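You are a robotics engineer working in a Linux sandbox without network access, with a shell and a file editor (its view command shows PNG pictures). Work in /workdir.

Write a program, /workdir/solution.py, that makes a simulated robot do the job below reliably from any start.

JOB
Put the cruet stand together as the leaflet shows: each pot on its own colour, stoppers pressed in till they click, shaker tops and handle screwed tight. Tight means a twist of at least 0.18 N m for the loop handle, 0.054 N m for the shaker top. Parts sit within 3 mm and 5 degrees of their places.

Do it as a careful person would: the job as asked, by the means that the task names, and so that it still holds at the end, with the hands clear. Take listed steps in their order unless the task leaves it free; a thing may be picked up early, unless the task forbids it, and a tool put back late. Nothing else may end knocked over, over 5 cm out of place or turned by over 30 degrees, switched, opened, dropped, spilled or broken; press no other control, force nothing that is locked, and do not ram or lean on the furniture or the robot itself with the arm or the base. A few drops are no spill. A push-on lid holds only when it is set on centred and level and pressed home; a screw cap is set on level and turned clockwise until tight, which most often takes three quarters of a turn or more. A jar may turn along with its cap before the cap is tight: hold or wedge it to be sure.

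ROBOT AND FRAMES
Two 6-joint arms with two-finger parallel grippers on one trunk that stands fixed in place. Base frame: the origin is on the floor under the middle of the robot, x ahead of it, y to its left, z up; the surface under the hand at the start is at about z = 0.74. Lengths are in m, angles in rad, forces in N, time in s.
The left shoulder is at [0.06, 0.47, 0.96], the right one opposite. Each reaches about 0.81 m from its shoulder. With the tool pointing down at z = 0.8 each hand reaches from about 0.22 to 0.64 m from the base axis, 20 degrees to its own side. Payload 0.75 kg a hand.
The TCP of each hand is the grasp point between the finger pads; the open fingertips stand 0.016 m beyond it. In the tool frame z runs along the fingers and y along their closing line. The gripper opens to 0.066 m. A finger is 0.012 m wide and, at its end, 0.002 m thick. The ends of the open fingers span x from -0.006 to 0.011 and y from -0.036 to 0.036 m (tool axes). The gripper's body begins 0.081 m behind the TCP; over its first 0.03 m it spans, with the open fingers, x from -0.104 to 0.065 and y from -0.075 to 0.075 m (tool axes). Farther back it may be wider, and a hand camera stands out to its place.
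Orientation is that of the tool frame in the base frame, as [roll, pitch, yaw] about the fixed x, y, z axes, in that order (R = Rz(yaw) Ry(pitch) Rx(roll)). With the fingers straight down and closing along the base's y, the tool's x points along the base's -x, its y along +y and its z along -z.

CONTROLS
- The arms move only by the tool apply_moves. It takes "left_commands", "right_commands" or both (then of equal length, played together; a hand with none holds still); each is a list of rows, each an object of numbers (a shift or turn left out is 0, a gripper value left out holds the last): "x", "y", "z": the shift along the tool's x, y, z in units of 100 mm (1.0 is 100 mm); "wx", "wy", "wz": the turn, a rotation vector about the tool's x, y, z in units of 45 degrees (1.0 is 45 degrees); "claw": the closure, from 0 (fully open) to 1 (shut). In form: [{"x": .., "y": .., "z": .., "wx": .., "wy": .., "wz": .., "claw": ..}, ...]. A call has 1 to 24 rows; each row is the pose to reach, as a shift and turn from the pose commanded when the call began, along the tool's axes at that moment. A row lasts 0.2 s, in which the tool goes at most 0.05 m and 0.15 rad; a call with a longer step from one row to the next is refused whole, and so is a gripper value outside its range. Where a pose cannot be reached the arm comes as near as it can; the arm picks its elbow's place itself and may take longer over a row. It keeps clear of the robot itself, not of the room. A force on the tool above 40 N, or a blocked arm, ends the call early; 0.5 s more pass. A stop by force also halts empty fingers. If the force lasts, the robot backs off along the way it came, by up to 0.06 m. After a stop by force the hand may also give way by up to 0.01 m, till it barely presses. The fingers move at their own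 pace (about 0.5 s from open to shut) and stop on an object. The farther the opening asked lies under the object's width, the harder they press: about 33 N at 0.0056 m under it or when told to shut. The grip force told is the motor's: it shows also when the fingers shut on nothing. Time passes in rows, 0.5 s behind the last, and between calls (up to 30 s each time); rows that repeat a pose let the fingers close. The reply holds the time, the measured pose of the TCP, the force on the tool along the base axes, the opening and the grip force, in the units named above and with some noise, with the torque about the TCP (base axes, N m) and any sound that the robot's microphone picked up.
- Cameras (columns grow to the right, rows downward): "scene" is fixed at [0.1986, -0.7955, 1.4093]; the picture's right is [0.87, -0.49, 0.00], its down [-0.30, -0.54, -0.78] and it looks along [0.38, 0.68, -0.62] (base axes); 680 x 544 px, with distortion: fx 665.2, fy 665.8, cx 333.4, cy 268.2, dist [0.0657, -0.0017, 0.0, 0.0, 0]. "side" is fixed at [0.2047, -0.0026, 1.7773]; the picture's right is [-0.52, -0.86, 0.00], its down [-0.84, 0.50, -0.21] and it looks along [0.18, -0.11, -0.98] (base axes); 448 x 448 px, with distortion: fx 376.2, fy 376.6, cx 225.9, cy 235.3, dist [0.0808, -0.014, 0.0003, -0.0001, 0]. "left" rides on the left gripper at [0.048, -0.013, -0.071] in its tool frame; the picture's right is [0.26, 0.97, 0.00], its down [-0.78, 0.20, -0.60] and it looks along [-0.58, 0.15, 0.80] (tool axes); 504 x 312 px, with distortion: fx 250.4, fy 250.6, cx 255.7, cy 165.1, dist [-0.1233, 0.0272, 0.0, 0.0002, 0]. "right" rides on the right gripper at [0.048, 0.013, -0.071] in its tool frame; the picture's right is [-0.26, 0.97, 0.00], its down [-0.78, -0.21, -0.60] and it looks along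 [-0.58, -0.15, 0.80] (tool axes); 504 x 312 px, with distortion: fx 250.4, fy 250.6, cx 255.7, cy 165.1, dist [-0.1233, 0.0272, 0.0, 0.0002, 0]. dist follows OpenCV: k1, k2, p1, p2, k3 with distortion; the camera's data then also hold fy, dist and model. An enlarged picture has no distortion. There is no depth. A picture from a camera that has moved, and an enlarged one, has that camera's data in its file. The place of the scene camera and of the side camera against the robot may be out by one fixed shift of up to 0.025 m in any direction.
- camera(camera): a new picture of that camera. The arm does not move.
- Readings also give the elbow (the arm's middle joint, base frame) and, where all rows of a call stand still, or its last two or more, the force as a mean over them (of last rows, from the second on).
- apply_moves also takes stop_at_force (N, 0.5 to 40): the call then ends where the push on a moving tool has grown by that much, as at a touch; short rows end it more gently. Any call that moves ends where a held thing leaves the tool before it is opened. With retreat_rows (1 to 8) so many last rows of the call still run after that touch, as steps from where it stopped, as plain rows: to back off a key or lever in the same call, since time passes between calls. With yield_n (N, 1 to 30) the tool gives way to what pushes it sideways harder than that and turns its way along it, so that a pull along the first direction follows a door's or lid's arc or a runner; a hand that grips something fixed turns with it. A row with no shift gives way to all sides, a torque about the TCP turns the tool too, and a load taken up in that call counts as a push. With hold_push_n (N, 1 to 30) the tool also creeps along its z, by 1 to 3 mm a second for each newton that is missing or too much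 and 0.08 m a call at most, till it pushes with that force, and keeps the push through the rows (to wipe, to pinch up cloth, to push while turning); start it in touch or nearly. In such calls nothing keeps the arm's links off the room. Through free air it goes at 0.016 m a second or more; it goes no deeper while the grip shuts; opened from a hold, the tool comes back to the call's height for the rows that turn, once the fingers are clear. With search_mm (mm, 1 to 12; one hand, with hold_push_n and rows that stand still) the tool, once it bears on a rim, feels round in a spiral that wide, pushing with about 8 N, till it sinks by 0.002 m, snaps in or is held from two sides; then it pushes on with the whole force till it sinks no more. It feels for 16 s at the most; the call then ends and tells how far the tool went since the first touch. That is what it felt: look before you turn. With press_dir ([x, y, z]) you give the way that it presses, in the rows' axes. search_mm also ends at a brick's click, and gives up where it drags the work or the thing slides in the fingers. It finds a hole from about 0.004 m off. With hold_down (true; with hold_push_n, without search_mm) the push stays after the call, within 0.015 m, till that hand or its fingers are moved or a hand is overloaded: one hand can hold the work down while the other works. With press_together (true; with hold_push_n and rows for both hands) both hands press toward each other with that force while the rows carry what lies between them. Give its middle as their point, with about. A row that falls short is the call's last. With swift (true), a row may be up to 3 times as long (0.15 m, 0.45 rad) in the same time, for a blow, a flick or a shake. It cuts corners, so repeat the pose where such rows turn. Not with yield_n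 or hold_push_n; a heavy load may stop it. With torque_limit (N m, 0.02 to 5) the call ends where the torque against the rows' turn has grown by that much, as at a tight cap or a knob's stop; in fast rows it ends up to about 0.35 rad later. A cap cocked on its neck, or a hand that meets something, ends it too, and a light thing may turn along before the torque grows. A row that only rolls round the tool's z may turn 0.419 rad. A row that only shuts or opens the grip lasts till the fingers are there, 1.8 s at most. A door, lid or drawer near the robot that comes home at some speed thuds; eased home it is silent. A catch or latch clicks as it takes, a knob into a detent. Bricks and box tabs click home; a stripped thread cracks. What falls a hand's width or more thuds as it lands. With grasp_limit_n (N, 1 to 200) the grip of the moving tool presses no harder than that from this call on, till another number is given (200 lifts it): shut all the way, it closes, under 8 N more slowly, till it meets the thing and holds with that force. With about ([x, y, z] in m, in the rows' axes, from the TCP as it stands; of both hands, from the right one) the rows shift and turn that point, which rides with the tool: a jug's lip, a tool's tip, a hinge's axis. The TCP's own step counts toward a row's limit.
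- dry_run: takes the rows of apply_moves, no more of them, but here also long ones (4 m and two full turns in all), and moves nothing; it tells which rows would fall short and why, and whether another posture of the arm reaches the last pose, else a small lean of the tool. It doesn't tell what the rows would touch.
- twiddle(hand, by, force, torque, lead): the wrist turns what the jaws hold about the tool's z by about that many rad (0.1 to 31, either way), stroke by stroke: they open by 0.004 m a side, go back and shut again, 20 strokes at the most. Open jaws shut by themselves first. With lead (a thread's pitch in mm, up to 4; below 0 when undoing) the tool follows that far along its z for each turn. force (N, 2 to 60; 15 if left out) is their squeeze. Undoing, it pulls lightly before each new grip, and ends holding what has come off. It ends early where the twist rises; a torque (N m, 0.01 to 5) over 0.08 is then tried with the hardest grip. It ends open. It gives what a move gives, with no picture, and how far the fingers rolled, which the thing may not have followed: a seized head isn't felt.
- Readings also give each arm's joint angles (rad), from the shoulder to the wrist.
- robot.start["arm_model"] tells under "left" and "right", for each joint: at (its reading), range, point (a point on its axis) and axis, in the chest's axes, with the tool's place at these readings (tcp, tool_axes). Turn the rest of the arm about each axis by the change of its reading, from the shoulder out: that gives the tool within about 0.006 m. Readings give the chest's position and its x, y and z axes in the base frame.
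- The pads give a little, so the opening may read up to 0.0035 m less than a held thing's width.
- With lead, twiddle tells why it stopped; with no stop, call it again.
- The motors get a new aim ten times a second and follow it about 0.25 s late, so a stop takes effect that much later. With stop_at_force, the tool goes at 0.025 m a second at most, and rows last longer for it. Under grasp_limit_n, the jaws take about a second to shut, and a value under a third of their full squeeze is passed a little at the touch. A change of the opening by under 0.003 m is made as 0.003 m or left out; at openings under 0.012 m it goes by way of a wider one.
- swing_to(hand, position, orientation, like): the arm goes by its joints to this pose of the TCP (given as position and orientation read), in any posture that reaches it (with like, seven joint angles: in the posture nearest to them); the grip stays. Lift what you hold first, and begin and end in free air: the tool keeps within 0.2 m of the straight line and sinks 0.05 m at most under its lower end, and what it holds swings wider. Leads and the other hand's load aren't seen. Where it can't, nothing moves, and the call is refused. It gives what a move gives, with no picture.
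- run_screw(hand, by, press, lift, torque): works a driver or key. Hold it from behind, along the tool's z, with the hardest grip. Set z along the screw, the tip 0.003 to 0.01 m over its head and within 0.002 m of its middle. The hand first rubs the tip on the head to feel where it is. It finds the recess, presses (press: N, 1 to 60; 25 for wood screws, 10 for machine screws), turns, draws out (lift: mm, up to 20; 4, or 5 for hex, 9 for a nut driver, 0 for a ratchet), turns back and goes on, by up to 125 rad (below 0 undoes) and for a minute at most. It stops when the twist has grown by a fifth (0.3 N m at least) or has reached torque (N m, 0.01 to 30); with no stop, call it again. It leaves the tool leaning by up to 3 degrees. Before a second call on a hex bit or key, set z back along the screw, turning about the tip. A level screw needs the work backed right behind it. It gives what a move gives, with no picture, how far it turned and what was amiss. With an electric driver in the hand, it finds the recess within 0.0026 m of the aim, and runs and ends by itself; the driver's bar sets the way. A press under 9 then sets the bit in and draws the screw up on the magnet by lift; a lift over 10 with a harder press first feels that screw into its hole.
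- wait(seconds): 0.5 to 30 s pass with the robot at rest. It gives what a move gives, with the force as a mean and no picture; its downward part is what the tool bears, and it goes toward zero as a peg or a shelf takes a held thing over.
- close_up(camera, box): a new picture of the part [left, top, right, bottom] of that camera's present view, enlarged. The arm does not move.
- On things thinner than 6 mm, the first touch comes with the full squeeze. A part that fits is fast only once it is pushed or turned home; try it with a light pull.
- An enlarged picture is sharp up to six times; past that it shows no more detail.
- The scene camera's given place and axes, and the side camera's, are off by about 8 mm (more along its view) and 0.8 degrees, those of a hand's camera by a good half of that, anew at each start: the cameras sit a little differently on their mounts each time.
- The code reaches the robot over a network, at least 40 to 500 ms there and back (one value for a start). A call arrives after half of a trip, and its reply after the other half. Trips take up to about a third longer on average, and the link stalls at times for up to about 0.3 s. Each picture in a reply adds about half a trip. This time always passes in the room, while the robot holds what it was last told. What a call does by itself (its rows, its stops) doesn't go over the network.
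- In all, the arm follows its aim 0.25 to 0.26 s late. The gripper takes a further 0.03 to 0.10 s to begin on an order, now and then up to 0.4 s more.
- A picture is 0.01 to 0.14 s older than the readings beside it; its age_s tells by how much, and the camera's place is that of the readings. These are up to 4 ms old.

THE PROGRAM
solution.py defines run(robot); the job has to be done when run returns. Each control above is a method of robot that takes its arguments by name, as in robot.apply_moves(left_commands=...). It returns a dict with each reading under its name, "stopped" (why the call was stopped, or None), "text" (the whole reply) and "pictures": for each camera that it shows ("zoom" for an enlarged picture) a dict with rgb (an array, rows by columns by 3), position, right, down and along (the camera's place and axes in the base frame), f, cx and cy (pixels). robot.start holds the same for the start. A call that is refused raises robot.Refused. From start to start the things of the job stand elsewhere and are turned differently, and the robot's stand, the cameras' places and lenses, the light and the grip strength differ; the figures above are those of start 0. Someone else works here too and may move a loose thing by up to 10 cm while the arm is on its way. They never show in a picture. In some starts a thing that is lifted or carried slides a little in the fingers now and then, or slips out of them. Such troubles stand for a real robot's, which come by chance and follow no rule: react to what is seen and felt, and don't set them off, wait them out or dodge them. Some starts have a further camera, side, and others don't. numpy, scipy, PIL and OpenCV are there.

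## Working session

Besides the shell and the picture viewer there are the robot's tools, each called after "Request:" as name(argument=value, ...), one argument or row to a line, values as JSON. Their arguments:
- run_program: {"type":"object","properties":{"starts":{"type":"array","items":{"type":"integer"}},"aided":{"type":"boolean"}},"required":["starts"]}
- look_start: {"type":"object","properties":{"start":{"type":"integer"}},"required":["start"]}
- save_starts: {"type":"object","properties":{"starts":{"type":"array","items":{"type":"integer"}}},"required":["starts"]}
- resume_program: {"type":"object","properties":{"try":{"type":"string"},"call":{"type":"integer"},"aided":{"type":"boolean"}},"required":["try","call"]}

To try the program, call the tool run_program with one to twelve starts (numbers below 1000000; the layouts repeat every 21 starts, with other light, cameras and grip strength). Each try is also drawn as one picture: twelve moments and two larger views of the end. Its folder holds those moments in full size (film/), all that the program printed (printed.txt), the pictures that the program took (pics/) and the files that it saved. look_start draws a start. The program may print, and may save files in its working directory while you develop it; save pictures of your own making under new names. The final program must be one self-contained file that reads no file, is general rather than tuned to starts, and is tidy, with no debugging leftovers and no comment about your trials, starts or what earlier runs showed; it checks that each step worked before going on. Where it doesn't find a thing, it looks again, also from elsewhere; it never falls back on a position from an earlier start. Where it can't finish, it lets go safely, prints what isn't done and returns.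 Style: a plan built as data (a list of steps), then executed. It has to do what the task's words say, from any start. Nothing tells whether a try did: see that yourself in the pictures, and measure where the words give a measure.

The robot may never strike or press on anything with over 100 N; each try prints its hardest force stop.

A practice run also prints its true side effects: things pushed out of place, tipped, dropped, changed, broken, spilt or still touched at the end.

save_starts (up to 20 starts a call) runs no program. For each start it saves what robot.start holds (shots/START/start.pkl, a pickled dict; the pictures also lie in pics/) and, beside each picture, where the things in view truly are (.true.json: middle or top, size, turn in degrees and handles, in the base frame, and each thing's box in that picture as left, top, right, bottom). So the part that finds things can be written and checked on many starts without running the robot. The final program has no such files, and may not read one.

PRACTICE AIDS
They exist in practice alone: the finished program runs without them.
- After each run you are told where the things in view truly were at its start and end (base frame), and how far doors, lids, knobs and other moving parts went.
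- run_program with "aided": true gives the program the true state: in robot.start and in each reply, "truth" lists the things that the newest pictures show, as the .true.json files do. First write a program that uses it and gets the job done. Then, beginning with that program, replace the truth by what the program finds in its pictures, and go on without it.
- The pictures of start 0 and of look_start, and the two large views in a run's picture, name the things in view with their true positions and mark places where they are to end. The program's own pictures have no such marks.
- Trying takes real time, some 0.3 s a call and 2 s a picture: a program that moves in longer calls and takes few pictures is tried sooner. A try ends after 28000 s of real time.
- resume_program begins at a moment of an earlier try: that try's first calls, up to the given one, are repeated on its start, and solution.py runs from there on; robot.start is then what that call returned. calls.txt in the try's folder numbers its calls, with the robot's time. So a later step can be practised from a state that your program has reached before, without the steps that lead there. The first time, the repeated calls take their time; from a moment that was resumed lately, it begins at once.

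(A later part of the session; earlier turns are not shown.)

```bash
cd /workdir && cat src/e_plan.py src/f_bench.py src/f_scout.py
```

```text
from d_view import *


# ------------------------------------------------------------------ planning

class Thing:
    """A part of the kit or of its surroundings; pose is None while it is not known where it is."""

    def __init__(self, name, kind, colour):
        self.name, self.kind, self.colour, self.shape = name, kind, colour, SHAPES[kind]
        self.pose = self.doubt = None
        self.fitted = False
        self.host = self.guide = self.socket = self.entry = None

    @property
    def seat(self):
        """Where the thing belongs on its host."""
        return self.host.pose @ pose(self.socket)

    @property
    def mouth(self):
        """Where the thing is when, on its way down, it first meets its guide."""
        return raised(self.guide.pose @ pose(self.socket * (1, 1, 0)), self.entry + self.seat[2, 3] - self.guide.pose[2, 3])

    @property
    def middle(self):
        return carry(self.pose, self.shape.middle[None])[0]


def block(xs, ys, zs):
    return np.stack(np.meshgrid(xs, ys, zs), -1).reshape(-1, 3) * MM


BODY_SKIN = np.vstack([block((-19, 19), np.linspace(-75, 75, 9), (-76, -110)),
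                       block((0,), np.linspace(-66, 66, 8), (-76,)),
                       block((38, 62), (-22, 0, 22), (-68, -100)),
                       block((-104, -83, -62, -41), (-24, 0, 24), (-81,)),
                       block((-104,), (-24, 24), (-105, -130)),
                       block((-40, 40), (-40, 40), (-135, -170, -210))])
TRUNK = rod((0, 0, 0), (0, 0, 1500), 150)


def hand_skin(gap):
    """Points on the gripper, and the distance that each is to keep."""
    finger = FINGER_SKIN + (0, gap / 2, 0)
    points = np.vstack([finger, finger * (1, -1, 1), BODY_SKIN])
    return points, np.interp(points[:, 2], (-0.1, -0.06, 0.01), (0.008, 0.002, 0))


def solids_of(shape, T):
    return np.hstack([carry(T, shape.solids[:, :3]), shape.solids[:, 3:6] @ T[:3, :3].T, shape.solids[:, 6:]])


def room(points, keep, solids, horizon=0.04):
    """For each set of points (sets x points x 3), how far it stays from the solids, up to horizon."""
    flat = points.reshape(-1, 3)
    free = np.full(len(flat), horizon)
    for start, axis, (r0, z0, dr, dz) in zip(solids[:, :3], solids[:, 3:6], solids[:, 6:]):
        middle, extent = start + axis * (z0 + dz / 2), np.abs(axis) * dz / 2 + max(r0, r0 + dr) + horizon
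        near = np.flatnonzero(np.abs(flat[:, 0] - middle[0]) < extent[0])
        near = near[(np.abs(flat[near, 1:] - middle[1:]) < extent[1:]).all(1)]
        if len(near):
            away = flat[near] - middle
            z = away @ axis
            side = np.sqrt(np.abs((away * away).sum(1) - z * z)) - r0 - dr * np.clip(z / dz + 0.5, 0, 1)
            end = np.abs(z) - dz / 2
            distance = np.where((side > 0) & (end > 0), np.hypot(side, end), np.maximum(side, end))
            free[near] = np.minimum(free[near], distance)
    return (free.reshape(points.shape[:-1]) - keep).min(-1)


def ease(q):
    """How far the joints are from their limits, from a stretched elbow and from a straight wrist."""
    limits = np.minimum(q - JOINT_LOW, JOINT_HIGH - q).min(-1)
    return np.minimum(limits, np.minimum(q[..., 2] - 0.6, q[..., 4] - 0.3))


class Space:
    """What a hand has to keep clear of: solids, and a ground that rises wherever nothing is known."""

    def __init__(self, solids, ground):
        self.solids, self.ground = solids, ground

    def headroom(self, points, keep):
        return (points[..., 2] - self.ground(points) - keep).min(-1)


def burden(arm, tools, gap, space, rise=0.03):
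    """Cost of standing at each of these tool poses; infinite where the arm cannot or the hand would touch."""
    q = arm.solve(tools)
    margin = np.minimum(ease(q), ease(arm.solve(raised(tools, rise))))
    cost = np.full(margin.shape, np.inf)
    able = margin > 0
    skin, keep = hand_skin(gap)
    able[able] = space.headroom(carry(tools[able], skin), 2 * keep) > 0.8 * MM
    clearance = room(carry(tools[able], skin), keep, space.solids, 0.025)
    cost[able] = np.where(clearance > 0, 1.5 * np.exp(-margin[able] / 0.15) + 3 * np.exp(-np.abs(clearance) / 0.003)
                          + 0.05 * q[able][..., 3] ** 2 + 0.02 * q[able][..., 5] ** 2, np.inf)
    return cost


def route(arm, goal, space, load=np.zeros((0, 3))):
    """Joint angles that lead from where the arm is to goal, up, over and down again."""
    skin, keep = hand_skin(arm.gap)
    skin, keep = np.vstack([skin, load]), np.r_[keep, np.zeros(len(load))]

    def clearance(points):
        return np.minimum(room(points, keep, space.solids), space.headroom(points, keep))

    def ladder(q):
        rungs = [q]
        for above in arm.solve(raised(arm.place(q), np.arange(1, 6) * 0.028)):
            if ease(above) < -0.05 or np.abs(above - rungs[-1]).max() > 0.5:
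                break
            rungs.append(above)
        return rungs + [rungs[-1] - (0, 0.1 * k, 0, 0, 0, 0) for k in range(1, 8)]

    up, down = ladder(arm.q), ladder(goal)
    for i, j in sorted(np.ndindex(len(up), len(down)), key=lambda pair: sum(pair) + 0.2 * abs(pair[0] - pair[1])):
        ends = carry(arm.place([up[i], down[j]]), skin)
        length = max(np.linalg.norm(ends[1] - ends[0], axis=1).max(), 0.15 * np.abs(up[i] - down[j]).max())
        if ends[..., 2].min() < TABLE + min(0.115, 0.6 * length) or clearance(ends).min() <= 0:
            continue
        share = np.linspace(0, 1, int(length / 0.012) + 3)
        wanted = np.minimum(0.022, (clearance(ends) + 0.5 * length * np.stack([share, 1 - share], 1)).min(1) - 2 * MM)
        if (clearance(carry(arm.place(up[i] + share[:, None] * (down[j] - up[i])), skin)) > wanted).all():
            return np.array(up[1:i + 1] + down[j::-1])
    raise Trouble('there is no free way for the %s arm' % arm.side)
from e_plan import *

KIT = (('base', 'base', 'metal'), ('collar', 'collar', 'metal'), ('gallery', 'gallery', 'metal'),
       ('oil cruet', 'cruet', 'green'), ('vinegar cruet', 'cruet', 'brown'), ('sauce cruet', 'cruet', 'red'),
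       ('oil stopper', 'stopper', 'green'), ('vinegar stopper', 'stopper', 'brown'),
       ('sauce stopper', 'stopper', 'red'), ('salt shaker', 'shaker', 'white'), ('pepper shaker', 'shaker', 'black'),
       ('first top', 'top', 'metal'), ('second top', 'top', 'metal'), ('crock', 'crock', 'yellow'),
       ('liner', 'liner', 'blue'), ('lid', 'lid', 'yellow'), ('handle', 'handle', 'metal'), ('rest', 'rest', 'wood'))
PARKED = (0.25, -15, 1.08, 0, 0)


def station(arm, distance, azimuth, height, tilt, roll):
    """Joint angles for a tool pose given around the shoulder, in degrees and mirrored for the left arm."""
    mirror = 1 if arm.side == 'right' else -1
    azimuth = mirror * azimuth * DEG
    point = SHOULDER[arm.side] * (1, 1, 0) + (distance * np.cos(azimuth), distance * np.sin(azimuth), height)
    return arm.solve(tool_pose(point, azimuth, tilt * DEG, mirror * roll * DEG))


def hull_of(points):
    """The sides of a twelve-cornered outline round the points: outward normals, and how far out each side lies."""
    normals = spin(EZ, np.arange(12) * np.pi / 6)[:, :2, 0]
    return normals, (points @ normals.T).max(0)


def outside(hull, points):
    return (points[..., :2] @ hull[0].T - hull[1]).max(-1)


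class Bench:
    """The arms, what is known of the things on the table, and the ways to look at them."""

    def __init__(self, robot):
        self.robot = robot
        self.arms = [Arm(robot, side) for side in SHOULDER]
        self.rig = Rig(self.arms)
        self.things = {name: Thing(name, kind, colour) for name, kind, colour in KIT}
        self.base = self.things['base']
        self.field = self.court = None
        self.back = 0.8
        self.dice = np.random.default_rng(0)

    def standing(self, *skip):
        held = [arm.load for arm in self.arms]
        return [t for t in self.things.values() if t.pose is not None and t not in skip and t not in held]

    def solids(self, *skip):
        return np.vstack([TRUNK] + [solids_of(t.shape, t.pose) for t in self.standing(*skip)])

    def space(self, *skip):
        return Space(self.solids(*skip), self.ground)

    def fence(self):
        """Take the patch that the kit is spread over as the only part of the table that is known to be clear."""
        points = np.vstack([carry(t.pose, t.shape.skin)[:, :2] for t in self.standing()])
        self.field, self.court = hull_of(points), hull_of(np.vstack([points, points * (0, 1)]))
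        self.back = points[:, 0].max()

    def ground(self, points):
        beyond = 0.13 if self.court is None else outside(self.court, points)
        return TABLE + np.maximum(np.clip(1.2 * (beyond - 0.03), 0, 0.15),
                                  np.clip(2.5 * (points[..., 0] - self.back - 0.03), 0, 0.35))

    def others(self, arm, *skip):
        shown = [(t.shape, t.pose) for t in self.standing(*skip)]
        return shown + ([(arm.load.shape, arm.tool @ arm.hold)] if arm and arm.load and arm.load not in skip else [])

    def go(self, arm, goal, **options):
        load = carry(arm.hold, arm.load.shape.skin) if arm.load else np.zeros((0, 3))
        stopped = arm.follow(route(arm, goal, self.space(), load), **options)
        if stopped:
            raise Trouble('the %s arm was stopped on its way: %s' % (arm.side, stopped))

    def park(self, arm):
        goal = station(arm, *PARKED)
        if np.abs(goal - arm.q).max() > 0.15:
            self.go(arm, goal)

    def make_way(self, arm):
        for other in self.arms:
            if other is not arm:
                self.park(other)

    def photo(self, arm, points, border=0.0):
        """An enlarged picture that takes in these points."""
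        arm.call('wait', seconds=0.5)
        lens = View(arm.first_picture, arm, arm.reading)
        uv, pad = lens.project(points), border / lens.pixel(points.mean(0)) + 3
        low, high = np.clip(uv.min(0) - pad, 0, lens.size), np.clip(uv.max(0) + pad, 0, lens.size)
        half = np.maximum((high - low) / 2, 24)
        middle = np.clip((low + high) / 2, half, lens.size - half)
        box = np.round(np.r_[middle - half, middle + half]).astype(int).tolist()
        return View(self.robot.close_up(camera=arm.side, box=box)['pictures']['zoom'], arm)

    def viewpoints(self, arm, point, distance, count=1500):
        """Joint angles from which the camera has the point in free sight, and what each costs."""
        draw = self.dice.uniform
        tools = tool_pose(np.zeros((count, 3)), heading(point - arm.shoulder) + draw(-1.3, 1.3, count),
                          draw(0, 1, count) ** 2, draw(-np.pi, np.pi, count))
        sight = arm.mount[:3, :3] @ unit((0, -0.26, 1))
        aim = arm.mount[:3, 3] + sight * draw(0.9, 1.15, (count, 1)) * distance
        tools[:, :3, 3] = point - np.einsum('nij,nj->ni', tools[:, :3, :3], aim)
        tools = tools[(tools[:, :3, :3] @ sight)[:, 2] < -0.55]
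        cost = burden(arm, raised(tools, -0.02), arm.gap + 0.02, self.space(), 0.02)
        return arm.solve(tools[np.isfinite(cost)]), cost[np.isfinite(cost)]
from f_bench import *

STATIONS = ((0.25, 15, 1.08, 0, 0), (0.45, 60, 1.05, 0, 55), (0.58, 52, 1.0, 30, 140), (0.6, 15, 1.0, 30, 140),
            (0.42, 35, 1.02, 30, 140))
LYING = ('stopper', 'handle')
# Lift in mm and slope in degrees of a thing that leans on the edge of the rest.
PROPPED = ((0, 0), (5, 20), (5, -20), (6, 40), (6, -40), (10, 0))


def lies(T):
    return 0.3 < lean(T) < 2.8


def attitudes(kind, fallen):
    """The poses over the origin in which a kind is usually found, or all that it can come to rest in."""
    shape, poses = SHAPES[kind], []
    for rest in [np.eye(4)] if kind in ('rest', 'base') else shape.rests():
        if fallen or (lies(rest) if kind in LYING else lean(rest) < 0.3):
            span = 2 * np.pi if lies(rest) or kind == 'rest' else np.pi / 3 if kind in ('base', 'gallery') else 0
            count = int(span * shape.radius / (5.5 * MM)) + 1
            poses += list(spin(EZ, np.arange(count) * span / count) @ rest)
    return poses


def seen_as(thing, T):
    return thing.shape.polished() if thing.kind == 'handle' and lean(T) > 1 else thing.shape


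class Scout(Bench):
    """Finding the things, and the arms' own errors."""

    def identify(self, views, things, fallen=False):
        """Give a pose to each of these things that the pictures show."""
        atlas, peaks = Atlas(views), {}
        for thing in things:
            shape = thing.shape
            if thing.kind not in peaks:
                peaks[thing.kind] = atlas.peaks(shape, attitudes(thing.kind, fallen), 250)
            scores, poses = peaks[thing.kind]
            cores = carry(poses, np.outer((0.5, 1, 1.4), shape.middle))
            colours = tinted(views, cores.reshape(-1, 3), thing.colour).reshape(-1, 3).mean(1)
            props = [self.things['rest']] * (thing.kind in LYING)
            scores = scores * colours * (room(carry(poses, shape.skin), 0, self.solids(thing, *props)) > -3 * MM)
            order = [k for k in np.argsort(-scores)[:4] if scores[k] > max(0.07, 0.65 * scores.max())]
            tried = [self.examine(views, thing, poses[k]) + (colours[k],) for k in order]
            log('identify', thing.name, *['%s %.2f sup %.2f col %.2f |' % (t[0][:2, 3].round(3), scores[k], t[2], t[3]) for k, t in zip(order, tried)])
            tried = [entry for entry in tried if entry[2] > 0.25 and entry[3] > 0.25]
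            if tried:
                thing.pose, thing.doubt, _, _ = max(tried, key=lambda entry: entry[2] * entry[3] ** 0.5)

    def examine(self, views, thing, T):
        """Fit a thing that seems to be at T in the pictures that show it best: pose, covariance and support."""
        shape, others, rest = thing.shape, self.others(None, thing), self.things['rest']
        skin = carry(T, shape.skin)
        merits = [np.mean(view.merit(skin) * view.unhidden(skin, others)) for view in views]
        chosen = []
        for k in np.argsort(merits)[::-1]:
            if merits[k] > 0.15 * max(merits) and all(np.linalg.norm(views[k].eye - v.eye) > 0.02 for v in chosen):
                chosen.append(views[k])
        middle = pose(carry(T, shape.middle[None])[0])
        starts, shifts, turns = [T], (3, 3, 0.7), (1, 1, 8)
        if lies(T) and rest.pose is not None and room(skin[None], 0, solids_of(rest.shape, rest.pose)) < 4 * MM:
            across = unit(np.cross(T[:3, 2], EZ)) * min(1, 0.022 / shape.radius)
            starts = [middle @ pose(lift * MM * EZ, slope * DEG * across) @ np.linalg.inv(middle) @ T
                      for lift, slope in PROPPED]
            shifts, turns = 4, 12
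        found = [triangulate(chosen[:3], shape, start, leeway(start, middle, shifts, turns), others) for start in starts]
        return max(found, key=lambda entry: entry[2])

    def spot_base(self, views):
        """The base's rough pose, from whichever single picture shows it best."""
        shape, found = self.base.shape, [(0.1, None)]
        wells = np.array([np.add(around(k), (0, 0, 14)) for k in range(6)]) * MM
        for view in views:
            for score, T in zip(*Atlas([view], 3 * MM).peaks(shape, attitudes('base', False)[::2], 3)):
                match = np.array([tinted([view], carry(T, wells), colour) for colour in WELLS])
                found += [(score * np.roll(match, -k, 1).diagonal().mean(), T @ spin(EZ, k * np.pi / 3)) for k in range(6)]
        log('base', *sorted((round(float(s), 2) for s, _ in found), reverse=True)[:5])
        return max(found, key=lambda entry: entry[0])[1]
```

```bash
cd /workdir && cat src/g_hands.py
```

```text
from f_scout import *

# Height at which each kind is gripped and its width there, in mm.
GRIP = {'base': (35, 8), 'collar': (20, 20), 'gallery': (16.5, 21), 'cruet': (100, 22), 'stopper': (25.5, 20),
        'shaker': (47.5, 36), 'top': (9.5, 36), 'crock': (47.5, 36), 'liner': (50, 36), 'lid': (20.5, 14),
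        'handle': (80, 13)}
AZIMUTHS = np.arange(36) * 10 * DEG
TILTS, DEPTHS = (grid.ravel() for grid in np.meshgrid(np.arange(-165, 181, 15) * DEG, (7 * MM, 3.5 * MM)))
# Grips that are shallow, slanted, or leave the camera looking along the table, are less exact.
AWKWARD = ((7 * MM - DEPTHS) / (4 * MM) + (TILTS / (70 * DEG)) ** 2
           + np.clip((np.abs(TILTS + 35 * DEG) - 40 * DEG) / (25 * DEG), 0, 1.7) ** 2)
PROBES = [np.zeros(3)] + [np.array(around(i, 2.2 * MM)) for i in (0, 3, 1, 4, 2, 5)]


def width(thing):
    return GRIP[thing.kind][1] * MM


def grip_point(thing):
    return GRIP[thing.kind][0] * MM * EZ


@functools.lru_cache(None)
def grasps(thing):
    """Tool poses in the thing's frame by way and azimuth, and which of them keep the hand off the thing."""
    tools = tool_pose(grip_point(thing), AZIMUTHS, TILTS[:, None]) @ pose(
        (-1.2 * MM, 0, -0.016) + DEPTHS[:, None, None] * EZ)
    skin, _ = hand_skin(width(thing) + 2 * MM)
    return tools, room(carry(tools, skin), 0, thing.shape.solids, 2 * MM) > -0.5 * MM


def graspable(tools):
    return (tools[..., 2, 2] < 0.05) & (np.abs(tools[..., 2, 1]) < 0.2)


class Hands(Scout):
    """Picking things up and putting them down."""

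    def handling(self, thing, T, opening):
        """What it costs each arm to have its fingers round the thing at T, by way and azimuth."""
        tools, usable = grasps(thing)
        tools, space = T @ tools, self.space(thing)
        usable = usable & graspable(tools)
        cost = np.full((2,) + usable.shape, np.inf)
        for k, arm in enumerate(self.arms):
            cost[k][usable] = burden(arm, tools[usable], width(thing) + opening, space)
        return cost

    def spots(self, thing, near, count, keep_out=()):
        """Free places on the table, the nearest ones first."""
        radius = np.hypot(*thing.shape.points[:, :2].T).max() if lean(thing.pose) < 0.3 else thing.shape.radius
        places = self.free_table(radius + 0.012)
        posts = places[:, None] + np.array([5, 25, 60])[:, None] * MM * EZ
        free = room(posts, radius, np.vstack([self.solids(thing), *keep_out]), radius + 0.05)
        cost = np.where(free > 0.014, np.linalg.norm(places - near, axis=1) - 3 * free, np.inf)
        chosen = []
        while len(chosen) < count and np.isfinite(cost).any():
            chosen.append(places[cost.argmin()])
            cost[np.linalg.norm(places - chosen[-1], axis=1) < 0.055] = np.inf
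        return chosen

    def plan(self, thing, goal, keep_out=()):
        """The first leg of the cheapest way to the goal: arm, grasp, and the stop on the table, if any.

        goal is a pose, or else the arm that is to have the thing within easy reach."""
        def leg(picks, puts, keyed=False):
            cost = picks + (puts if keyed else puts.min(2, keepdims=True)) + AWKWARD[:, None]
            return cost.min(), np.unravel_index(cost.argmin(), cost.shape)

        def outcome(index, stop):
            return self.arms[index[0]], grasps(thing)[0][index[1:]], stop

        start = self.handling(thing, thing.pose, 0.014)
        if isinstance(goal, Arm):
            end, near = np.full(start.shape, 2.0), thing.middle
            end[self.arms.index(goal)], best, first = 0, np.inf, None
        else:
            end, near = self.handling(thing, goal, 0.006), (0.38, 0.3 * goal[1, 3], TABLE)
            best, index = leg(start, end)
            if thing.kind == 'gallery' and leg(start, end, True)[0] < best + 1.5:
                best, index = leg(start, end, True)
            first = outcome(index, None)
        log('plan', thing.name, 'direct %.1f' % best, 'pick %.1f put %.1f' % (start.min(), end.min()))
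        if best > 6.5 and np.isfinite(start).any() and np.isfinite(end).any():
            rests = sorted(thing.shape.rests(), key=lambda rest: abs(lean(rest) - lean(thing.pose)))
            rests = [rest for rest in rests if lean(rest) > 0.3 or thing.kind not in ('stopper', 'handle')]
            for rest in rests:
                turns = np.arange(8) * np.pi / 4 if 0.3 < lean(rest) < 2.8 else [heading(thing.pose[:3, 0])]
                for stop in [pose(spot, EZ * turn) @ rest for spot in self.spots(thing, near, 8, keep_out) for turn in turns]:
                    there = self.handling(thing, stop, 0.014)
                    cost, index = leg(start, there, thing.kind == 'handle')
                    cost += 3.5 + min(leg(there, end)[0], 20 + 5 * lean(rest))
                    if cost < best:
                        best, first = cost, outcome(index, stop)
                if best < 15:
                    break
            log('  staged %.1f' % best, first and first[2] is not None and first[2][:3, 3])
        if not np.isfinite(best):
            raise Trouble('the %s cannot be taken where it lies or brought to its place' % thing.name)
        return first

    def measure(self, arm, thing, doubt, reach, view=None):
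        view = view or self.photo(arm, carry(thing.pose, thing.shape.skin), reach)
        shape = thing.shape.polished() if thing.kind == 'handle' and lean(thing.pose) > 1 else thing.shape
        others = self.others(arm, thing)
        found = slide(view, shape, [thing.pose], doubt, reach, others)
        start = found[0][1] if found else thing.pose
        fit = Fit(view, shape, start, doubt, others, thing.pose, 1.5 * MM)
        self.robot.note('fit', name=thing.name, pose=fit.pose, prior=thing.pose, errors=arm.errors.copy(), q=arm.reading, gap=arm.gap, side=arm.side, others=[(t.kind, t.pose) for t in self.standing(thing)], shiny=shape.shiny)
        log('measure', thing.name, 'sup %.2f share %.2f' % (fit.support, fit.share), (fit.pose - thing.pose)[:3, 3] * 1e3, gap_between(thing.pose, fit.pose)[3:] / DEG)
        return fit

    def backed_off(self, arm, tool, distance=0.06):
        """The tool drawn back along its fingers."""
        for share in (1, 0.7, 0.4):
            back = tool @ pose(-distance * share * EZ)
            if ease(arm.solve(back)) > -0.03:
                break
        return back

    def take(self, thing, arm, grasp):
        """Look at the thing from close by and shut the fingers on it."""
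        self.make_way(arm)
        arm.jaws(width(thing) + 0.016)
        self.go(arm, arm.solve(self.backed_off(arm, thing.pose @ grasp)))
        lying = lean(thing.pose) > 0.3
        doubt = leeway(thing.pose, pose(thing.middle), (3, 3, 1 if lying else 0.7), (2, 2, 6) if lying else (0.3, 0.3, 2))
        fit = self.measure(arm, thing, doubt, 8 * MM)
        if fit.support < 0.27:
            raise Lost(thing)
        thing.pose = fit.pose
        tool = thing.pose @ grasp
        arm.line(tool @ pose(-0.016 * EZ))
        arm.settle(tool @ pose(-0.016 * EZ), (0, 0, 0.01), 2 * MM, 2)
        arm.line(tool, step=0.01)
        miss = arm.settle(tool, (0, 0, 0.01), 1.2 * MM, 2)
        arm.jaws(0)
        hold = np.linalg.inv(arm.tool) @ thing.pose
        log('take', thing.name, arm.side, 'miss', miss * 1e3, 'gap %.1f' % (arm.gap * 1e3), 'at', carry(hold, grip_point(thing)[None])[0] * 1e3, 'tilt %.0f' % (180 - lean(grasp) / DEG), 'q', arm.q / DEG)
        if not -4 * MM < arm.gap - width(thing) < 2 * MM:
            arm.jaws(width(thing) + 0.016)
            arm.line(self.backed_off(arm, arm.tool))
            raise Lost(thing)
        # The pads centre the thing between them and lay its axis along their faces.
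        point = carry(hold, grip_point(thing)[None])[0]
        arm.load = thing
        arm.hold = pose(point * (1, 0, 1), np.cross(hold[:3, 2], hold[:3, 2] * (1, 0, 1))) @ pose(-point) @ hold

    def in_hand(self, arm):
        thing = arm.load
        view = self.photo(arm, carry(arm.tool @ arm.hold, thing.shape.skin), 4 * MM)
        thing.pose = view.tool @ arm.hold
        pinch = view.tool @ pose(carry(arm.hold, grip_point(thing)[None])[0])
        turns = 3 if thing.kind in ('gallery', 'handle') else 0.7
        fit = self.measure(arm, thing, leeway(thing.pose, pinch, (1.2, 0.8, 1.2), (0.7, 2, turns)), 3 * MM, view)
        if fit.support > 0.27:
            arm.hold = np.linalg.inv(view.tool) @ fit.pose
        return fit

    def best_turn(self, arm, seat):
        """The turn about its own axis with which the held thing is best set at seat."""
        thing = arm.load
        angles = AZIMUTHS[::18] if thing.kind == 'handle' and lean(seat) > 0.3 else AZIMUTHS
        turns = spin(EZ, angles)
        tools = seat @ turns @ np.linalg.inv(arm.hold)
        cost = burden(arm, tools, width(thing) + 0.006, self.space()) + np.where(graspable(tools), 0, 30)
        if thing.kind == 'gallery':
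            cost += 1.5 * (angles > 0) + 0.3 * np.abs(wrap(angles))
        if not np.isfinite(cost).any():
            raise Trouble('the %s cannot be set down the way it is held' % thing.name)
        return turns[cost.argmin()]

    def hover(self, arm, seat, height):
        for extra in (height, 0.7 * height, 0.4 * height):
            q = arm.solve(raised(seat @ np.linalg.inv(arm.hold), extra))
            if ease(q) > -0.05:
                break
        self.go(arm, q)

    def set_down(self, arm, stop):
        stop = stop @ self.best_turn(arm, stop)
        self.hover(arm, stop, 0.03)
        self.in_hand(arm)
        goal = stop @ np.linalg.inv(arm.hold)
        arm.line(raised(goal, 0.006))
        arm.line(raised(goal, -0.003), step=0.004)
        self.let_go(arm, raised(arm.tool @ arm.hold, (stop - arm.tool @ arm.hold)[2, 3]))

    def insert(self, arm):
        """Lower the held thing into its place, feeling for the way in if it does not go at once."""
        thing = arm.load
        turn = self.best_turn(arm, thing.seat)
        self.hover(arm, thing.mouth @ turn, 0.05)
        guide = thing.guide
        loose = guide.kind not in ('base', 'gallery')
        doubt = leeway(guide.pose, pose(guide.pose[:3, 3]), (1.5, 1.5, 0.7), (1.2, 1.2, 1) if loose else (0.3, 0.3, 2))
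        fit = self.measure(arm, guide, doubt, 3 * MM)
        if fit.support > 0.27:
            guide.pose = fit.pose
        self.in_hand(arm)
        back, foot = turn @ np.linalg.inv(arm.hold), arm.hold[:3, 3]
        bite = min(thing.entry, 0.008)
        for probe in PROBES:
            aim = pose(probe) @ thing.mouth @ back
            arm.line(raised(aim, 0.012))
            arm.settle(raised(aim, 0.01), foot, 1.5 * MM, 2)
            arm.lift((aim - arm.tool)[2, 3] + 0.004, 0.004)
            miss = arm.settle(raised(aim, 0.003), foot, 0.7 * MM)
            aim = raised(arm.tool, (aim - arm.tool)[2, 3])
            left = self.lower(arm, raised(aim, -bite), 0.4 * bite, (3,))
            log('probe', probe * 1e3, 'miss', miss * 1e3, 'at', (arm.tool @ arm.hold - thing.mouth)[:3, 3] * 1e3, arm.force)
            if left < 0.6 * bite:
                break
            arm.relax()
        else:
            arm.line(raised(aim, 0.02))
            raise Trouble('the %s does not go in' % thing.name)
        shift = (arm.tool @ arm.hold - thing.mouth)[:3, 3] * (-0.5, -0.5, 0)
        left = self.lower(arm, pose(shift) @ raised(aim, -thing.entry), 2.5 * MM, (5, 8, 11, 14))
        log('  down', (arm.tool @ arm.hold - thing.seat)[:3, 3] * 1e3, arm.force)
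        if left > 0.004:
            arm.relax()
            arm.line(raised(aim, 0.025), step=0.008)
            raise Trouble('the %s does not go down' % thing.name)
        return thing.seat @ turn

    def lower(self, arm, goal, within, pushes):
        """Go down to goal, pushing harder while the tool stays above it; returns by how much it does."""
        if (arm.tool - goal)[2, 3] > 0.016:
            arm.line(raised(goal, 0.01), step=0.008, pressed=True)
        arm.line(raised(goal, -1.5 * MM), step=0.004, pressed=True)
        for newtons in pushes:
            if (arm.tool - goal)[2, 3] > within:
                arm.press(goal, newtons)
                log('    push', newtons, (arm.tool - goal)[:3, 3] * 1e3, arm.force)
        return (arm.tool - goal)[2, 3]

    def let_go(self, arm, T):
        """Open the fingers, draw back and see where the thing has stayed."""
        thing, arm.load = arm.load, None
        arm.relax()
        arm.jaws(width(thing) + 0.008)
        thing.pose = T
        arm.line(self.backed_off(arm, arm.tool))
        lying = lean(T) > 0.3
        fit = self.measure(arm, thing, leeway(T, pose(thing.middle), (3, 3, 1.5), (2, 2, 6 if lying else 2)), 4 * MM)
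        if fit.support < 0.27:
            raise Lost(thing)
        thing.pose = fit.pose

    def fetch(self, thing, goal, keep_out=()):
        """Get the thing into a hand that can bring it to goal, by way of the table if need be."""
        for _ in range(4):
            arm, grasp, stop = self.plan(thing, goal, keep_out)
            self.take(thing, arm, grasp)
            arm.line(raised(arm.tool, 0.02))
            if stop is not None:
                self.set_down(arm, stop)
            if stop is None or isinstance(goal, Arm):
                return arm
        raise Trouble('the %s cannot be brought to its place' % thing.name)

    def align(self, thing):
        """Turn the gallery on the post till its rings stand over their wells."""
        for _ in range(5):
            angle = gap_between(thing.pose, thing.seat)[5]
            log('align', angle / DEG)
            if abs(angle) < 1.5 * DEG:
                return
            cost = self.handling(thing, thing.pose, 0.014) + self.handling(thing, thing.seat, 0.006) + 3 * AWKWARD[:, None]
            index = np.unravel_index(cost.argmin(), cost.shape)
            arm = self.arms[index[0]]
            self.take(thing, arm, grasps(thing)[0][index[1:]])
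            start, angle = arm.tool, gap_between(thing.pose, thing.seat)[5]
            turns = np.linspace(0, angle, int(abs(angle) / 0.1) + 2)[1:]
            arm.follow(arm.solve(thing.pose @ spin(EZ, turns) @ np.linalg.inv(thing.pose) @ start), 0.01)
            self.let_go(arm, thing.pose @ spin(EZ, gap_between(thing.pose, arm.tool @ arm.hold)[5]))
        raise Trouble('the gallery does not line up with the wells')

    def click(self, thing):
        """Press a stopper home with the shut fingertips."""
        crown = carry(thing.pose, 0.035 * EZ[None])[0]
        tilts = np.arange(-30, 31, 10)[:, None] * DEG
        tools = tool_pose(crown, AZIMUTHS, tilts) @ pose((-0.002, 0, -0.016))
        cost = np.array([burden(arm, tools, 0, self.space(thing)) + (tilts / (12 * DEG)) ** 2 for arm in self.arms])
        index = np.unravel_index(cost.argmin(), cost.shape)
        arm, goal = self.arms[index[0]], tools[index[1:]]
        self.make_way(arm)
        arm.jaws(0)
        self.go(arm, arm.solve(raised(goal, 0.025)))
        arm.line(raised(goal, 0.008))
        arm.settle(raised(goal, 0.005), (0, 0, 0.016), 1 * MM, 2)
        arm.line(raised(goal, -0.002), step=0.004)
        heard = False
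        for newtons in range(8, 45, 6):
            stopped = arm.press(goal, newtons)
            heard = 'heard' in arm.reply['text']
            log('  press', newtons, gap_between(goal, arm.tool) / np.repeat([MM, DEG], 3), arm.force, heard, stopped)
            if heard or stopped:
                break
        arm.relax()
        arm.line(raised(goal, 0.03))
        return heard

    def drag(self, goal):
        base = self.base
        shift = pose(np.append(goal - base.pose[:2, 3], 0))
        cost = self.handling(base, base.pose, 0.012) + self.handling(base, shift @ base.pose, 0.012) + (TILTS[:, None] / 0.7) ** 2 + (DEPTHS[:, None] < 5 * MM) * 5
        index = np.unravel_index(cost.argmin(), cost.shape)
        arm = self.arms[index[0]]
        self.take(base, arm, grasps(base)[0][index[1:]])
        end = raised(shift @ arm.tool, 0.003)
        aim = end
        for k in range(3):
            stopped = arm.line(aim, step=0.008, pressed=k > 0)
            log('  drag', (end - arm.tool)[:3, 3] * 1e3, arm.force, stopped, arm.gap * 1e3)
            aim = pose((end - arm.tool)[:3, 3] * (1, 1, 0)) @ aim
            if stopped or np.linalg.norm((end - arm.tool)[:2, 3]) < 4 * MM:
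                break
        arm.relax()
        base.pose = pose(((arm.tool @ arm.hold) - base.pose)[:3, 3] * (1, 1, 0)) @ base.pose
        arm.load = None
        arm.jaws(0.03)
        arm.line(self.backed_off(arm, arm.tool, 0.08))
        view = self.photo(arm, carry(base.pose, base.shape.skin), 0.01)
        doubt = leeway(base.pose, base.pose, (10, 10, 0.3), (0.1, 0.1, 3))
        found = slide(view, base.shape, base.pose @ spin(EZ, np.arange(-44, 45, 4) * DEG), doubt, 0.015, self.others(arm, base))
        log('  found', [(round(s, 2), round(gap_between(base.pose, T)[5] / DEG)) for s, T in found[:3]])
        base.pose = found[0][1]
        base.pose = self.measure(arm, base, doubt, 2 * MM, view).pose
```

```bash
cd /workdir && cat dev/xp.py dev/sv.py dev/det2.py dev/rec.py dev/dv.py dev/fits.py dev/calls.py dev/lay.py dev/at0.py
```

```text
"""dev harness: truth-initialised bench"""
import sys,os; sys.path[:0]=['/workdir/src','/workdir/dev']
from f_bench import *; from rec import Rec
import pickle,time
np.set_printoptions(precision=2,suppress=True,linewidth=220)
START=int(os.getcwd().split('start')[-1]) if 'start' in os.getcwd() else -1
NAMES={'cruet base':'base','spacer collar':'collar','ring gallery':'gallery','mustard crock':'crock','mustard liner':'liner','mustard lid':'lid','loop handle':'handle','shaker top':'first top'}
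_log=None
def log(*a):
    global _log
    _log=_log or open('log.txt','a'); print(*a,file=_log,flush=True)
def layout_truth(s):
    import dv,rec
    L=rec.read(dv.RUNS[21+s%21]); truth={}
    for l in L:
        for t in l[2].get('truth',[]): truth[NAMES.get(t['name'],t['name'])]=t
    return truth
KINDS={n:k for n,k,c in KIT}
def tpose(t): return pose([*t['centre'][:2],TABLE],[0,0,(t['yaw']+90)*DEG])
def calibrate(b,T0):
    spot=Spot(T0,[.05,.05,.0003,.002,.002,.2]); sh=SHAPES['base']; views=[]; base=T0[:3,3]+[0,0,.017]
    for a in b.arms:
        a.line(raised(a.tool,max(0,1.02-a.tool[2,3])),.04); a.follow(station(a,*PARKED))
    for a in b.arms:
        Q,cost=b.viewpoints(a,base,.3,4000); T=a.place(Q); Q=Q[(T[:,2,3]>.9)&(T[:,0,3]<base[0]-.03)&(np.abs(Q[:,3])<1.4)]
        pick=[int(Q[:,5].argmax())]
        while len(pick)<6: pick.append(int(np.linalg.norm((Q[:,None]-Q[pick])*[3,1,1,1.5,1.5,1],axis=2).min(1).argmax()))
        up=lambda q:q-[0,.25,0,0,0,0]
        for k,i in enumerate(sorted(pick,key=lambda i:Q[i,5]*(1 if a.side=='left' else -1))):
            a.follow([up(a.q),up(Q[i]),Q[i]],rest=1); k=min(k,3)
            v=b.photo(a,carry(spot.pose,sh.skin),(.04,.025,.012,.008)[k]); views.append(v)
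            spread=np.repeat([[.02,.06],[.012,.04],[.006,.02],[.004,.012]][k],3)
            ray=np.linalg.inv(spot.pose)[:3,:3]@unit(spot.pose[:3,3]-v.eye)
            c=slide(v,sh,[spot.pose@pose(turn=ray*x) for x in ((-.07,0,.07) if k<2 else (0,))],np.diag((spread*[1,1,1,.01,.01,.01])**2),.04)
            C=np.diag(spread**2); f=Fit(v,sh,c[0][1],C,reach=5*MM); f=Fit(v,sh,f.pose,C,prior=c[0][1]); b.rig.add(spot,f); b.rig.solve()
        a.follow([up(a.q),station(a,*PARKED)])
    for it in range(2):
        b.rig.sights=[]
        for v in views:
            f=Fit(v.refresh(),sh,spot.pose,np.diag(np.repeat([.004,.012],3)**2),reach=2*MM); b.rig.add(spot,f)
        b.rig.solve()
    log('cal misfit',b.rig.misfit,'err',(spot.pose-T0)[:3,3]*1e3); b.base.pose=spot.pose
def truth_bench(robot):
    r=Rec(robot); b=Bench(r); tr=layout_truth(START); b.truth=tr
    calibrate(b,tpose(tr['base']))
    for n,t in tr.items():
        if n in b.things and n!='base' and t['tilt']==0: b.things[n].pose=tpose(t)
    return b
import g_hands; from g_hands import *
def log(*a):
    global _log
    _log=_log or open('log.txt','a'); print('[%d %.0f]'%(REC[0].n,REC[0].clock) if REC else '',*a,file=_log,flush=True)
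REC=[]; LOG.append(log) if START>=0 else None
def save(b,tag):
    r=b.robot; b.robot=None
    for a in b.arms: a.robot=None
    shapes={t.name:t.shape for t in b.things.values()}
    for t in b.things.values(): t.shape=None
    pickle.dump(b,open(f'state_{r.n}.pkl','wb')); b.robot=r; log('STATE',tag)
    for a in b.arms: a.robot=r
    for t in b.things.values(): t.shape=shapes[t.name]
def load(robot,run,n):
    b=pickle.load(open(f'/workdir/runs/{run}_start{START}/state_{n}.pkl','rb')); r=Rec(robot); r.n=n; REC[:]=[r]; b.robot=r
    for a in b.arms: a.robot=r
    for t in b.things.values(): t.shape=SHAPES[t.kind]
    return b
def truth_bench(robot,cls=Hands):
    r=Rec(robot); REC[:]=[r]; b=cls(r); tr=layout_truth(START); b.truth=tr
    calibrate(b,tpose(tr['base']))
    for n,t in tr.items():
        if n in b.things and n!='base' and t['tilt']==0: b.things[n].pose=tpose(t)
    b.obstacles+=[rod((780,y,740),(860,y,940),25) for y in range(-500,500,40)]
    return b
def retruth(b,name):
    r=b.robot.camera(camera='scene'); T={NAMES.get(t['name'],t['name']):t for t in r['truth']}
    log('truth',name,T.get(name) and [T[name][k] for k in ('centre','yaw','tilt')])
    return T.get(name)
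def lying(t,kind):
    mid={'stopper':17.5,'handle':71}[kind]
    return pose(t['centre'])@spin(EZ,(t['yaw']-90)*DEG)@spin(EY,t['tilt']*DEG)@pose((0,0,-mid*MM))
def said(a): return [x for x in a.reply['text'].split('\n') if not x.startswith(('left','right','chest','clock','stopped'))]
def hover(b,arm,seat,entry,host):
    thing=arm.load; width=GRIP[thing.kind][1]*MM; turns=spin(EZ,AZIMUTHS)
    cost=burden(arm,seat@turns@np.linalg.inv(arm.hold),width+.006,b.solids()); seat=seat@turns[cost.argmin()]
    b.go(arm,arm.solve(raised(seat@np.linalg.inv(arm.hold),entry+.03))); arm.line(raised(seat@np.linalg.inv(arm.hold),entry+.012)); b.in_hand(arm)
    fit=b.measure(arm,host,np.array([.003,.003,.001,.015,.015,.02 if host.kind=='base' else .001]),4*MM)
    if fit.support>.4: seat,host.pose=fit.pose@np.linalg.inv(host.pose)@seat,fit.pose
    goal=seat@np.linalg.inv(arm.hold); arm.line(raised(goal,entry+.005)); log('hover',cost.min(),arm.settle(raised(goal,entry+.003),arm.hold[:3,3])*1e3); return seat
def steps(arm,seat,hs):
    goal=seat@np.linalg.inv(arm.hold)
    for h in hs:
        arm.line(raised(goal,h*MM),step=.004,pressed=True); log('   cmd',h,(arm.tool@arm.hold-seat)[:3,3]*1e3,arm.force,said(arm))

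SEATS={'collar':('base','base',(0,0,12),62),'gallery':('base','base',(0,0,42),32),'liner':('crock','crock',(0,0,10),42),'lid':('liner','liner',(0,0,44.6),6.4),
 'first top':('salt shaker','salt shaker',(0,0,58),3),'second top':('pepper shaker','pepper shaker',(0,0,58),3),'handle':('base','base',(0,0,68),6)}
def seats(b):
    for n,t in b.things.items():
        if t.kind in('cruet','shaker','crock'): h=('base','gallery',np.add(around(WELLS.index(t.colour)),(0,0,12)),37.5)
        elif t.kind=='stopper': h=(n.replace('stopper','cruet'),)*2+((0,0,98),10)
        elif n in SEATS: h=SEATS[n]
        else: continue
        t.host,t.guide,t.socket,t.entry=b.things[h[0]],b.things[h[1]],np.array(h[2])*MM,h[3]*MM
def free_table(self,radius):
    g=np.stack(np.meshgrid(np.arange(.3+radius,.62,.015),np.arange(-.42,.25,.015),TABLE),-1).reshape(-1,3); return g
Hands.free_table=free_table
_follow=Arm.follow
def follow(self,path,*a,**k):
    q0,s0=self.reading,self.slack.copy(); out=_follow(self,path,*a,**k)
    if hasattr(self.robot,'note'): self.robot.note('move',side=self.side,q0=q0,s0=s0,sent=self.sent,s1=self.slack.copy(),q1=self.reading,pressed=k.get('pressed',False),load=self.load and self.load.name,n=len(np.reshape(path,(-1,6))))
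    return out
Arm.follow=follow
from dv import *
import pickle
CAL={}
for f in 'ab': CAL.update(pickle.load(open(f'/workdir/tmp/C_{f}.pkl','rb')))
def survey(s,calibrated=True):
    rig,D,truth=dataset(s)
    if calibrated:
        for a in rig.arms: a.errors=CAL[s][0][a.side]
    for vs in D['survey']+D['cal']:
        for v in vs: v.refresh()
    return rig,D,truth
if __name__=='__main__':
    rig,D,truth=survey(int(sys.argv[1]))
    mont([draw(vs[0],[]) for vs in D['survey']],4,'tmp/m.png',scale=.75)
from sv import *; import xp,time; from f_scout import *
ORDER=['rest','gallery','oil cruet','vinegar cruet','sauce cruet','liner','crock','pepper shaker','salt shaker','lid','handle','collar','first top','second top','sauce stopper','oil stopper','vinegar stopper']
def detect(s,pick=(0,1,3)):
    rig,D,truth=survey(s); views=[vs[i] for vs in D['survey'] for i in pick]
    b=Scout(type('R',(),dict(start=rec.unpack(rec.read(RUNS[s])[0][2])))); b.base.pose=CAL[s][1]['base']
    for a in b.arms: a.errors=CAL[s][0][a.side]
    b.identify(views,[b.things[n] for n in ORDER]); return b,views,truth
if __name__=='__main__':
  for s in map(int,sys.argv[1:]):
    f=open(f'tmp/det_{s}.txt','w'); LOG[:]=[lambda *a:print(*a,file=f,flush=True)]
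    t0=time.time(); b,views,truth=detect(s); out=[]
    for n in ORDER:
        t=b.things[n]; ts=[x for x in truth if xp.NAMES.get(x['name'],x['name'])==n.replace('second','first')]
        if t.pose is None: out.append(n+' NONE'); continue
        if not ts: continue
        x=min(ts,key=lambda x:np.linalg.norm(t.middle-x['centre'])); e=np.linalg.norm(t.middle-x['centre'])*1e3; a=0
        if t.kind in LYING: a=np.arccos(xp.lying(x,t.kind)[:3,2]@t.pose[:3,2])/DEG
        if t.kind=='top': e=min(np.linalg.norm(b.things[k].middle-x['centre'])*1e3 for k in ('first top','second top') if b.things[k].pose is not None)
        if e>3 or a>5: out.append('%s %.0fmm %.0fdeg'%(n,e,a))
    pickle.dump({n:(t.pose,t.doubt) for n,t in b.things.items()},open(f'tmp/det_{s}.pkl','wb'))
    print(s,'%.0fs'%(time.time()-t0),out,flush=True)
"""recording proxy + log reader"""
import pickle, time, numpy as np, cv2
def _pack(r):
    r=dict(r)
    if r.get('pictures'):
        r['pictures']={k:dict(p,rgb=cv2.imencode('.png',p['rgb'],[cv2.IMWRITE_PNG_COMPRESSION,1])[1].tobytes()) for k,p in r['pictures'].items()}
    return r
def unpack(r):
    r=dict(r)
    if r.get('pictures'):
        r['pictures']={k:dict(p,rgb=cv2.imdecode(np.frombuffer(p['rgb'],np.uint8),1)) for k,p in r['pictures'].items()}
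    return r
class Rec:
    def __init__(s,robot):
        s._r=robot; s.start=robot.start; s.Refused=robot.Refused; s._f=open('rec.pkl','wb'); s.n=0; s.truth=robot.start.get('truth'); s.clock=0
        pickle.dump(('start',{},_pack(robot.start)),s._f)
    def note(s,tag,**k): pickle.dump(('note',dict(k,tag=tag),{}),s._f); s._f.flush()
    def __getattr__(s,name):
        def f(**k):
            try: r=getattr(s._r,name)(**k)
            except s.Refused as e:
                pickle.dump((name,k,{'refused':str(e)}),s._f); s._f.flush(); raise
            s.n+=1; s.clock=r.get('clock',s.clock); s.truth=r.get('truth',s.truth)
            pickle.dump((name,k,_pack(r)),s._f); s._f.flush(); return r
        return f
def read(run):
    import glob
    f=open(glob.glob(f'/workdir/runs/{run}/rec.pkl')[0],'rb'); out=[]
    while True:
        try: out.append(pickle.load(f))
        except Exception: return out
import sys; sys.path[:0]=['/workdir/src','/workdir/dev']
from d_view import *; import rec; from mont import mont
np.set_printoptions(precision=2,suppress=True,linewidth=220)
RUNS={s:f'009_start{s}' if s<32 else f'010_start{s}' for s in range(21,42)}
def dataset(s):
    L=rec.read(RUNS[s]); st=L[0][2]; arms={h:Arm(type('R',(),dict(start=st)),h) for h in SHOULDER}; rig=Rig(list(arms.values())); out={'survey':[],'cal':[]}
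    for i,l in enumerate(L):
        if l[0]=='note' and l[1]['tag'] in out:
            n=l[1]; pics=[list(rec.unpack(m[2])['pictures'].values())[0] for m in L[i+1:i+(6 if n['tag']=='survey' else 3)]]
            a=arms[n['side']]; a.reading=n['q']; a.gap=n['gap']; out[n['tag']].append([View(p,a) for p in pics])
    truth={}
    for l in L:
        for t in l[2].get('truth',[]): truth[(t['name'],round(t['centre'][0],2),round(t['centre'][1],2))]=t
    return rig,out,list(truth.values())
def draw(view,items,scale=1,others=(),blind=True):
    im=view.rgb[:,:,::-1].copy()
    if blind: im[cv2.morphologyEx(view.blind,cv2.MORPH_GRADIENT,np.ones((2,2)))>0]=(0,200,255)
    im=cv2.resize(im,None,fx=scale,fy=scale,interpolation=cv2.INTER_CUBIC)
    for shape,T in items:
        P,_=view.outline(shape,T,others)
        for u in (view.project(carry(T,P))+.5)*scale-.5:
            if abs(u).max()<1e4: cv2.circle(im,tuple(int(round(a*8)) for a in u),6,(255,0,255),-1,cv2.LINE_AA,3)
    return im
def closeups(run):
    L=rec.read(run); st=rec.unpack(L[0][2]); out=[]
    for i,l in enumerate(L):
        if l[0]=='note' and l[1]['tag']=='close':
            n=l[1]; a=Arm(type('R',(),dict(start=st)),n['side']); a.errors=n['errors']+(run[:3]=='011')*.0007*np.eye(15)[8]; a.reading=n['q']; a.gap=n['gap']
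            out.append((n['name'],View(rec.unpack(L[i+1][2])['pictures']['zoom'],a)))
    return out
def fitto(im,w=400):
    k=w/max(im.shape[:2]); return cv2.resize(im,None,fx=k,fy=k,interpolation=cv2.INTER_AREA if k<1 else cv2.INTER_CUBIC)
"""fits.py run first count : montage of logged fits"""
from dv import *
def fits(run):
    L=rec.read(run); out=[]; pic=None
    for i,l in enumerate(L):
        if l[0]=='close_up': pic=l[2]; n_call=i
        if l[0]=='note' and l[1]['tag']=='fit': out.append((l[1],pic))
    return out
def view_of(n,pic):
    p=rec.unpack(pic)['pictures']['zoom']; a=Arm.__new__(Arm); a.side=n['side']; a.errors=n['errors']; a.reading=n['q']; a.gap=n['gap']; a.told_mount=n.get('told'); 
    if a.told_mount is None: a.told_mount=np.linalg.inv(forward(SHOULDER[a.side],a.reading)[0])@camera_frame(p)
    return View(p,a)
if __name__=='__main__':
    import xp
    F=fits(sys.argv[1]); sel=sys.argv[2:]; idx=[]
    for s in sel:
        if s[0].isdigit() or s[0]=='-': idx+=list(range(len(F)))[slice(*[int(x) if x else None for x in s.split(':')])] if ':' in s else [int(s)]
        else: idx+=[i for i,(n,p) in enumerate(F) if s in n['name']]
    ims=[]
    for i in idx[:16]:
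        n,pic=F[i]; v=view_of(n,pic); sh=SHAPES[xp.KINDS.get(n['name'],n['name'])]; sh=sh.polished() if n.get('shiny') else sh
        ims.append(draw(v,[(sh,n['pose'])],1,[(SHAPES[k],T) for k,T in n['others']]))
    mont(ims,3 if len(ims)<13 else 4,'tmp/m.png',['%d %s'%(i,F[i][0]['name']) for i in idx[:16]],scale=1 if len(ims)<13 else .8); print(len(F))
from dv import *
L=[l for l in rec.read(sys.argv[1]) if l[0]!='note']; n0=int(sys.argv[4]) if len(sys.argv)>4 else 0
for i in range(int(sys.argv[2]),int(sys.argv[3])):
    if i-n0>=len(L): break
    name,k,r=L[i-n0]
    if name in('close_up','camera'): continue
    h='left' if 'left_commands' in k or k.get('hand')=='left' else 'right'; rows=k.get(h+'_commands',[{}]); last=rows[-1]
    print(i,name[:5],h[0],len(rows),np.array([last.get(c,0) for c in 'xyz'])*100,'wz %.0f'%(last.get('wz',0)*45),{a:b for a,b in k.items() if 'comm' not in a},'p',np.array(r[h+'_position'])*1e3,'F',r[h+'_force'],'M',r[h+'_torque'],'g %.1f'%(r[h+'_finger_gap']*1e3),r['stopped'] or '',[x for x in r['text'].split('\n') if not x.startswith(('left','right','chest','clock','stopped'))])
from dv import *; import xp,c_shape
ims=[]
for s in map(int,sys.argv[1:]):
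    im=np.full((330,560,3),255,np.uint8); px=lambda p:(int((.56-p[1])*500),int((.85-p[0])*500))
    for h,S in SHOULDER.items(): cv2.circle(im,px(S),int(.55*500),(200,200,200),1)
    for n,t in xp.layout_truth(s).items():
        if n not in xp.KINDS: continue
        c=t['centre']; col={'oil':(0,150,0),'vin':(30,70,130),'sau':(0,0,255),'cro':(0,200,230),'lid':(0,200,230),'lin':(255,0,0)}.get(n[:3],(60,60,60))
        if n=='handle':
            d=np.array([np.cos((t['yaw']-90)*DEG),np.sin((t['yaw']-90)*DEG),0]); cv2.line(im,px(c-d*.07),px(c+d*.03),col,3); cv2.circle(im,px(c+d*.046),12,col,2)
        else: cv2.circle(im,px(c),int(t['size'][1]*250),col,-1 if 'stop' in n else 2)
        if n=='base': cv2.line(im,px(c),px(c+.08*np.array([np.cos((t['yaw']+90)*DEG),np.sin((t['yaw']+90)*DEG),0])),(30,70,130),2)
    cv2.putText(im,str(s),(5,20),0,.7,(0,0,0),2); cv2.rectangle(im,(0,0),(559,329),0); ims.append(im)
mont(ims,4,'tmp/m.png',scale=.75)
from sv import *
CELL=1.5*MM; X=np.arange(.17,.9,CELL); Y=np.arange(-.62,.72,CELL)
def bird(views,h,cell=CELL):
    G=np.stack(np.meshgrid(X,Y,TABLE+h,indexing='ij'),-1)[:,:,0]; tot=np.zeros(G.shape,np.float32); W=np.zeros(G.shape[:2],np.float32)
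    for v in views:
        uv=v.project(G); d=np.linalg.norm(G-v.eye,axis=2); w=v.clear(uv)*((v.eye[2]-TABLE-h)/d**2)**4*(((G-v.eye)@v.frame[:3,2])>.05)
        tot+=sample(v.rgb.astype(np.float32),uv)*w[...,None]; W+=w
    return (tot/(W[...,None]+1e-3)).astype(np.uint8)[::-1,::-1,::-1].copy()
ims=[]
for s in map(int,sys.argv[1:]):
    rig,D,truth=survey(s); ims.append(bird([v for vs in D['survey'] for v in vs[1:3]],0))
mont(ims,3,'tmp/m.png',[int(s)%21 for s in sys.argv[1:]],scale=.58)
```

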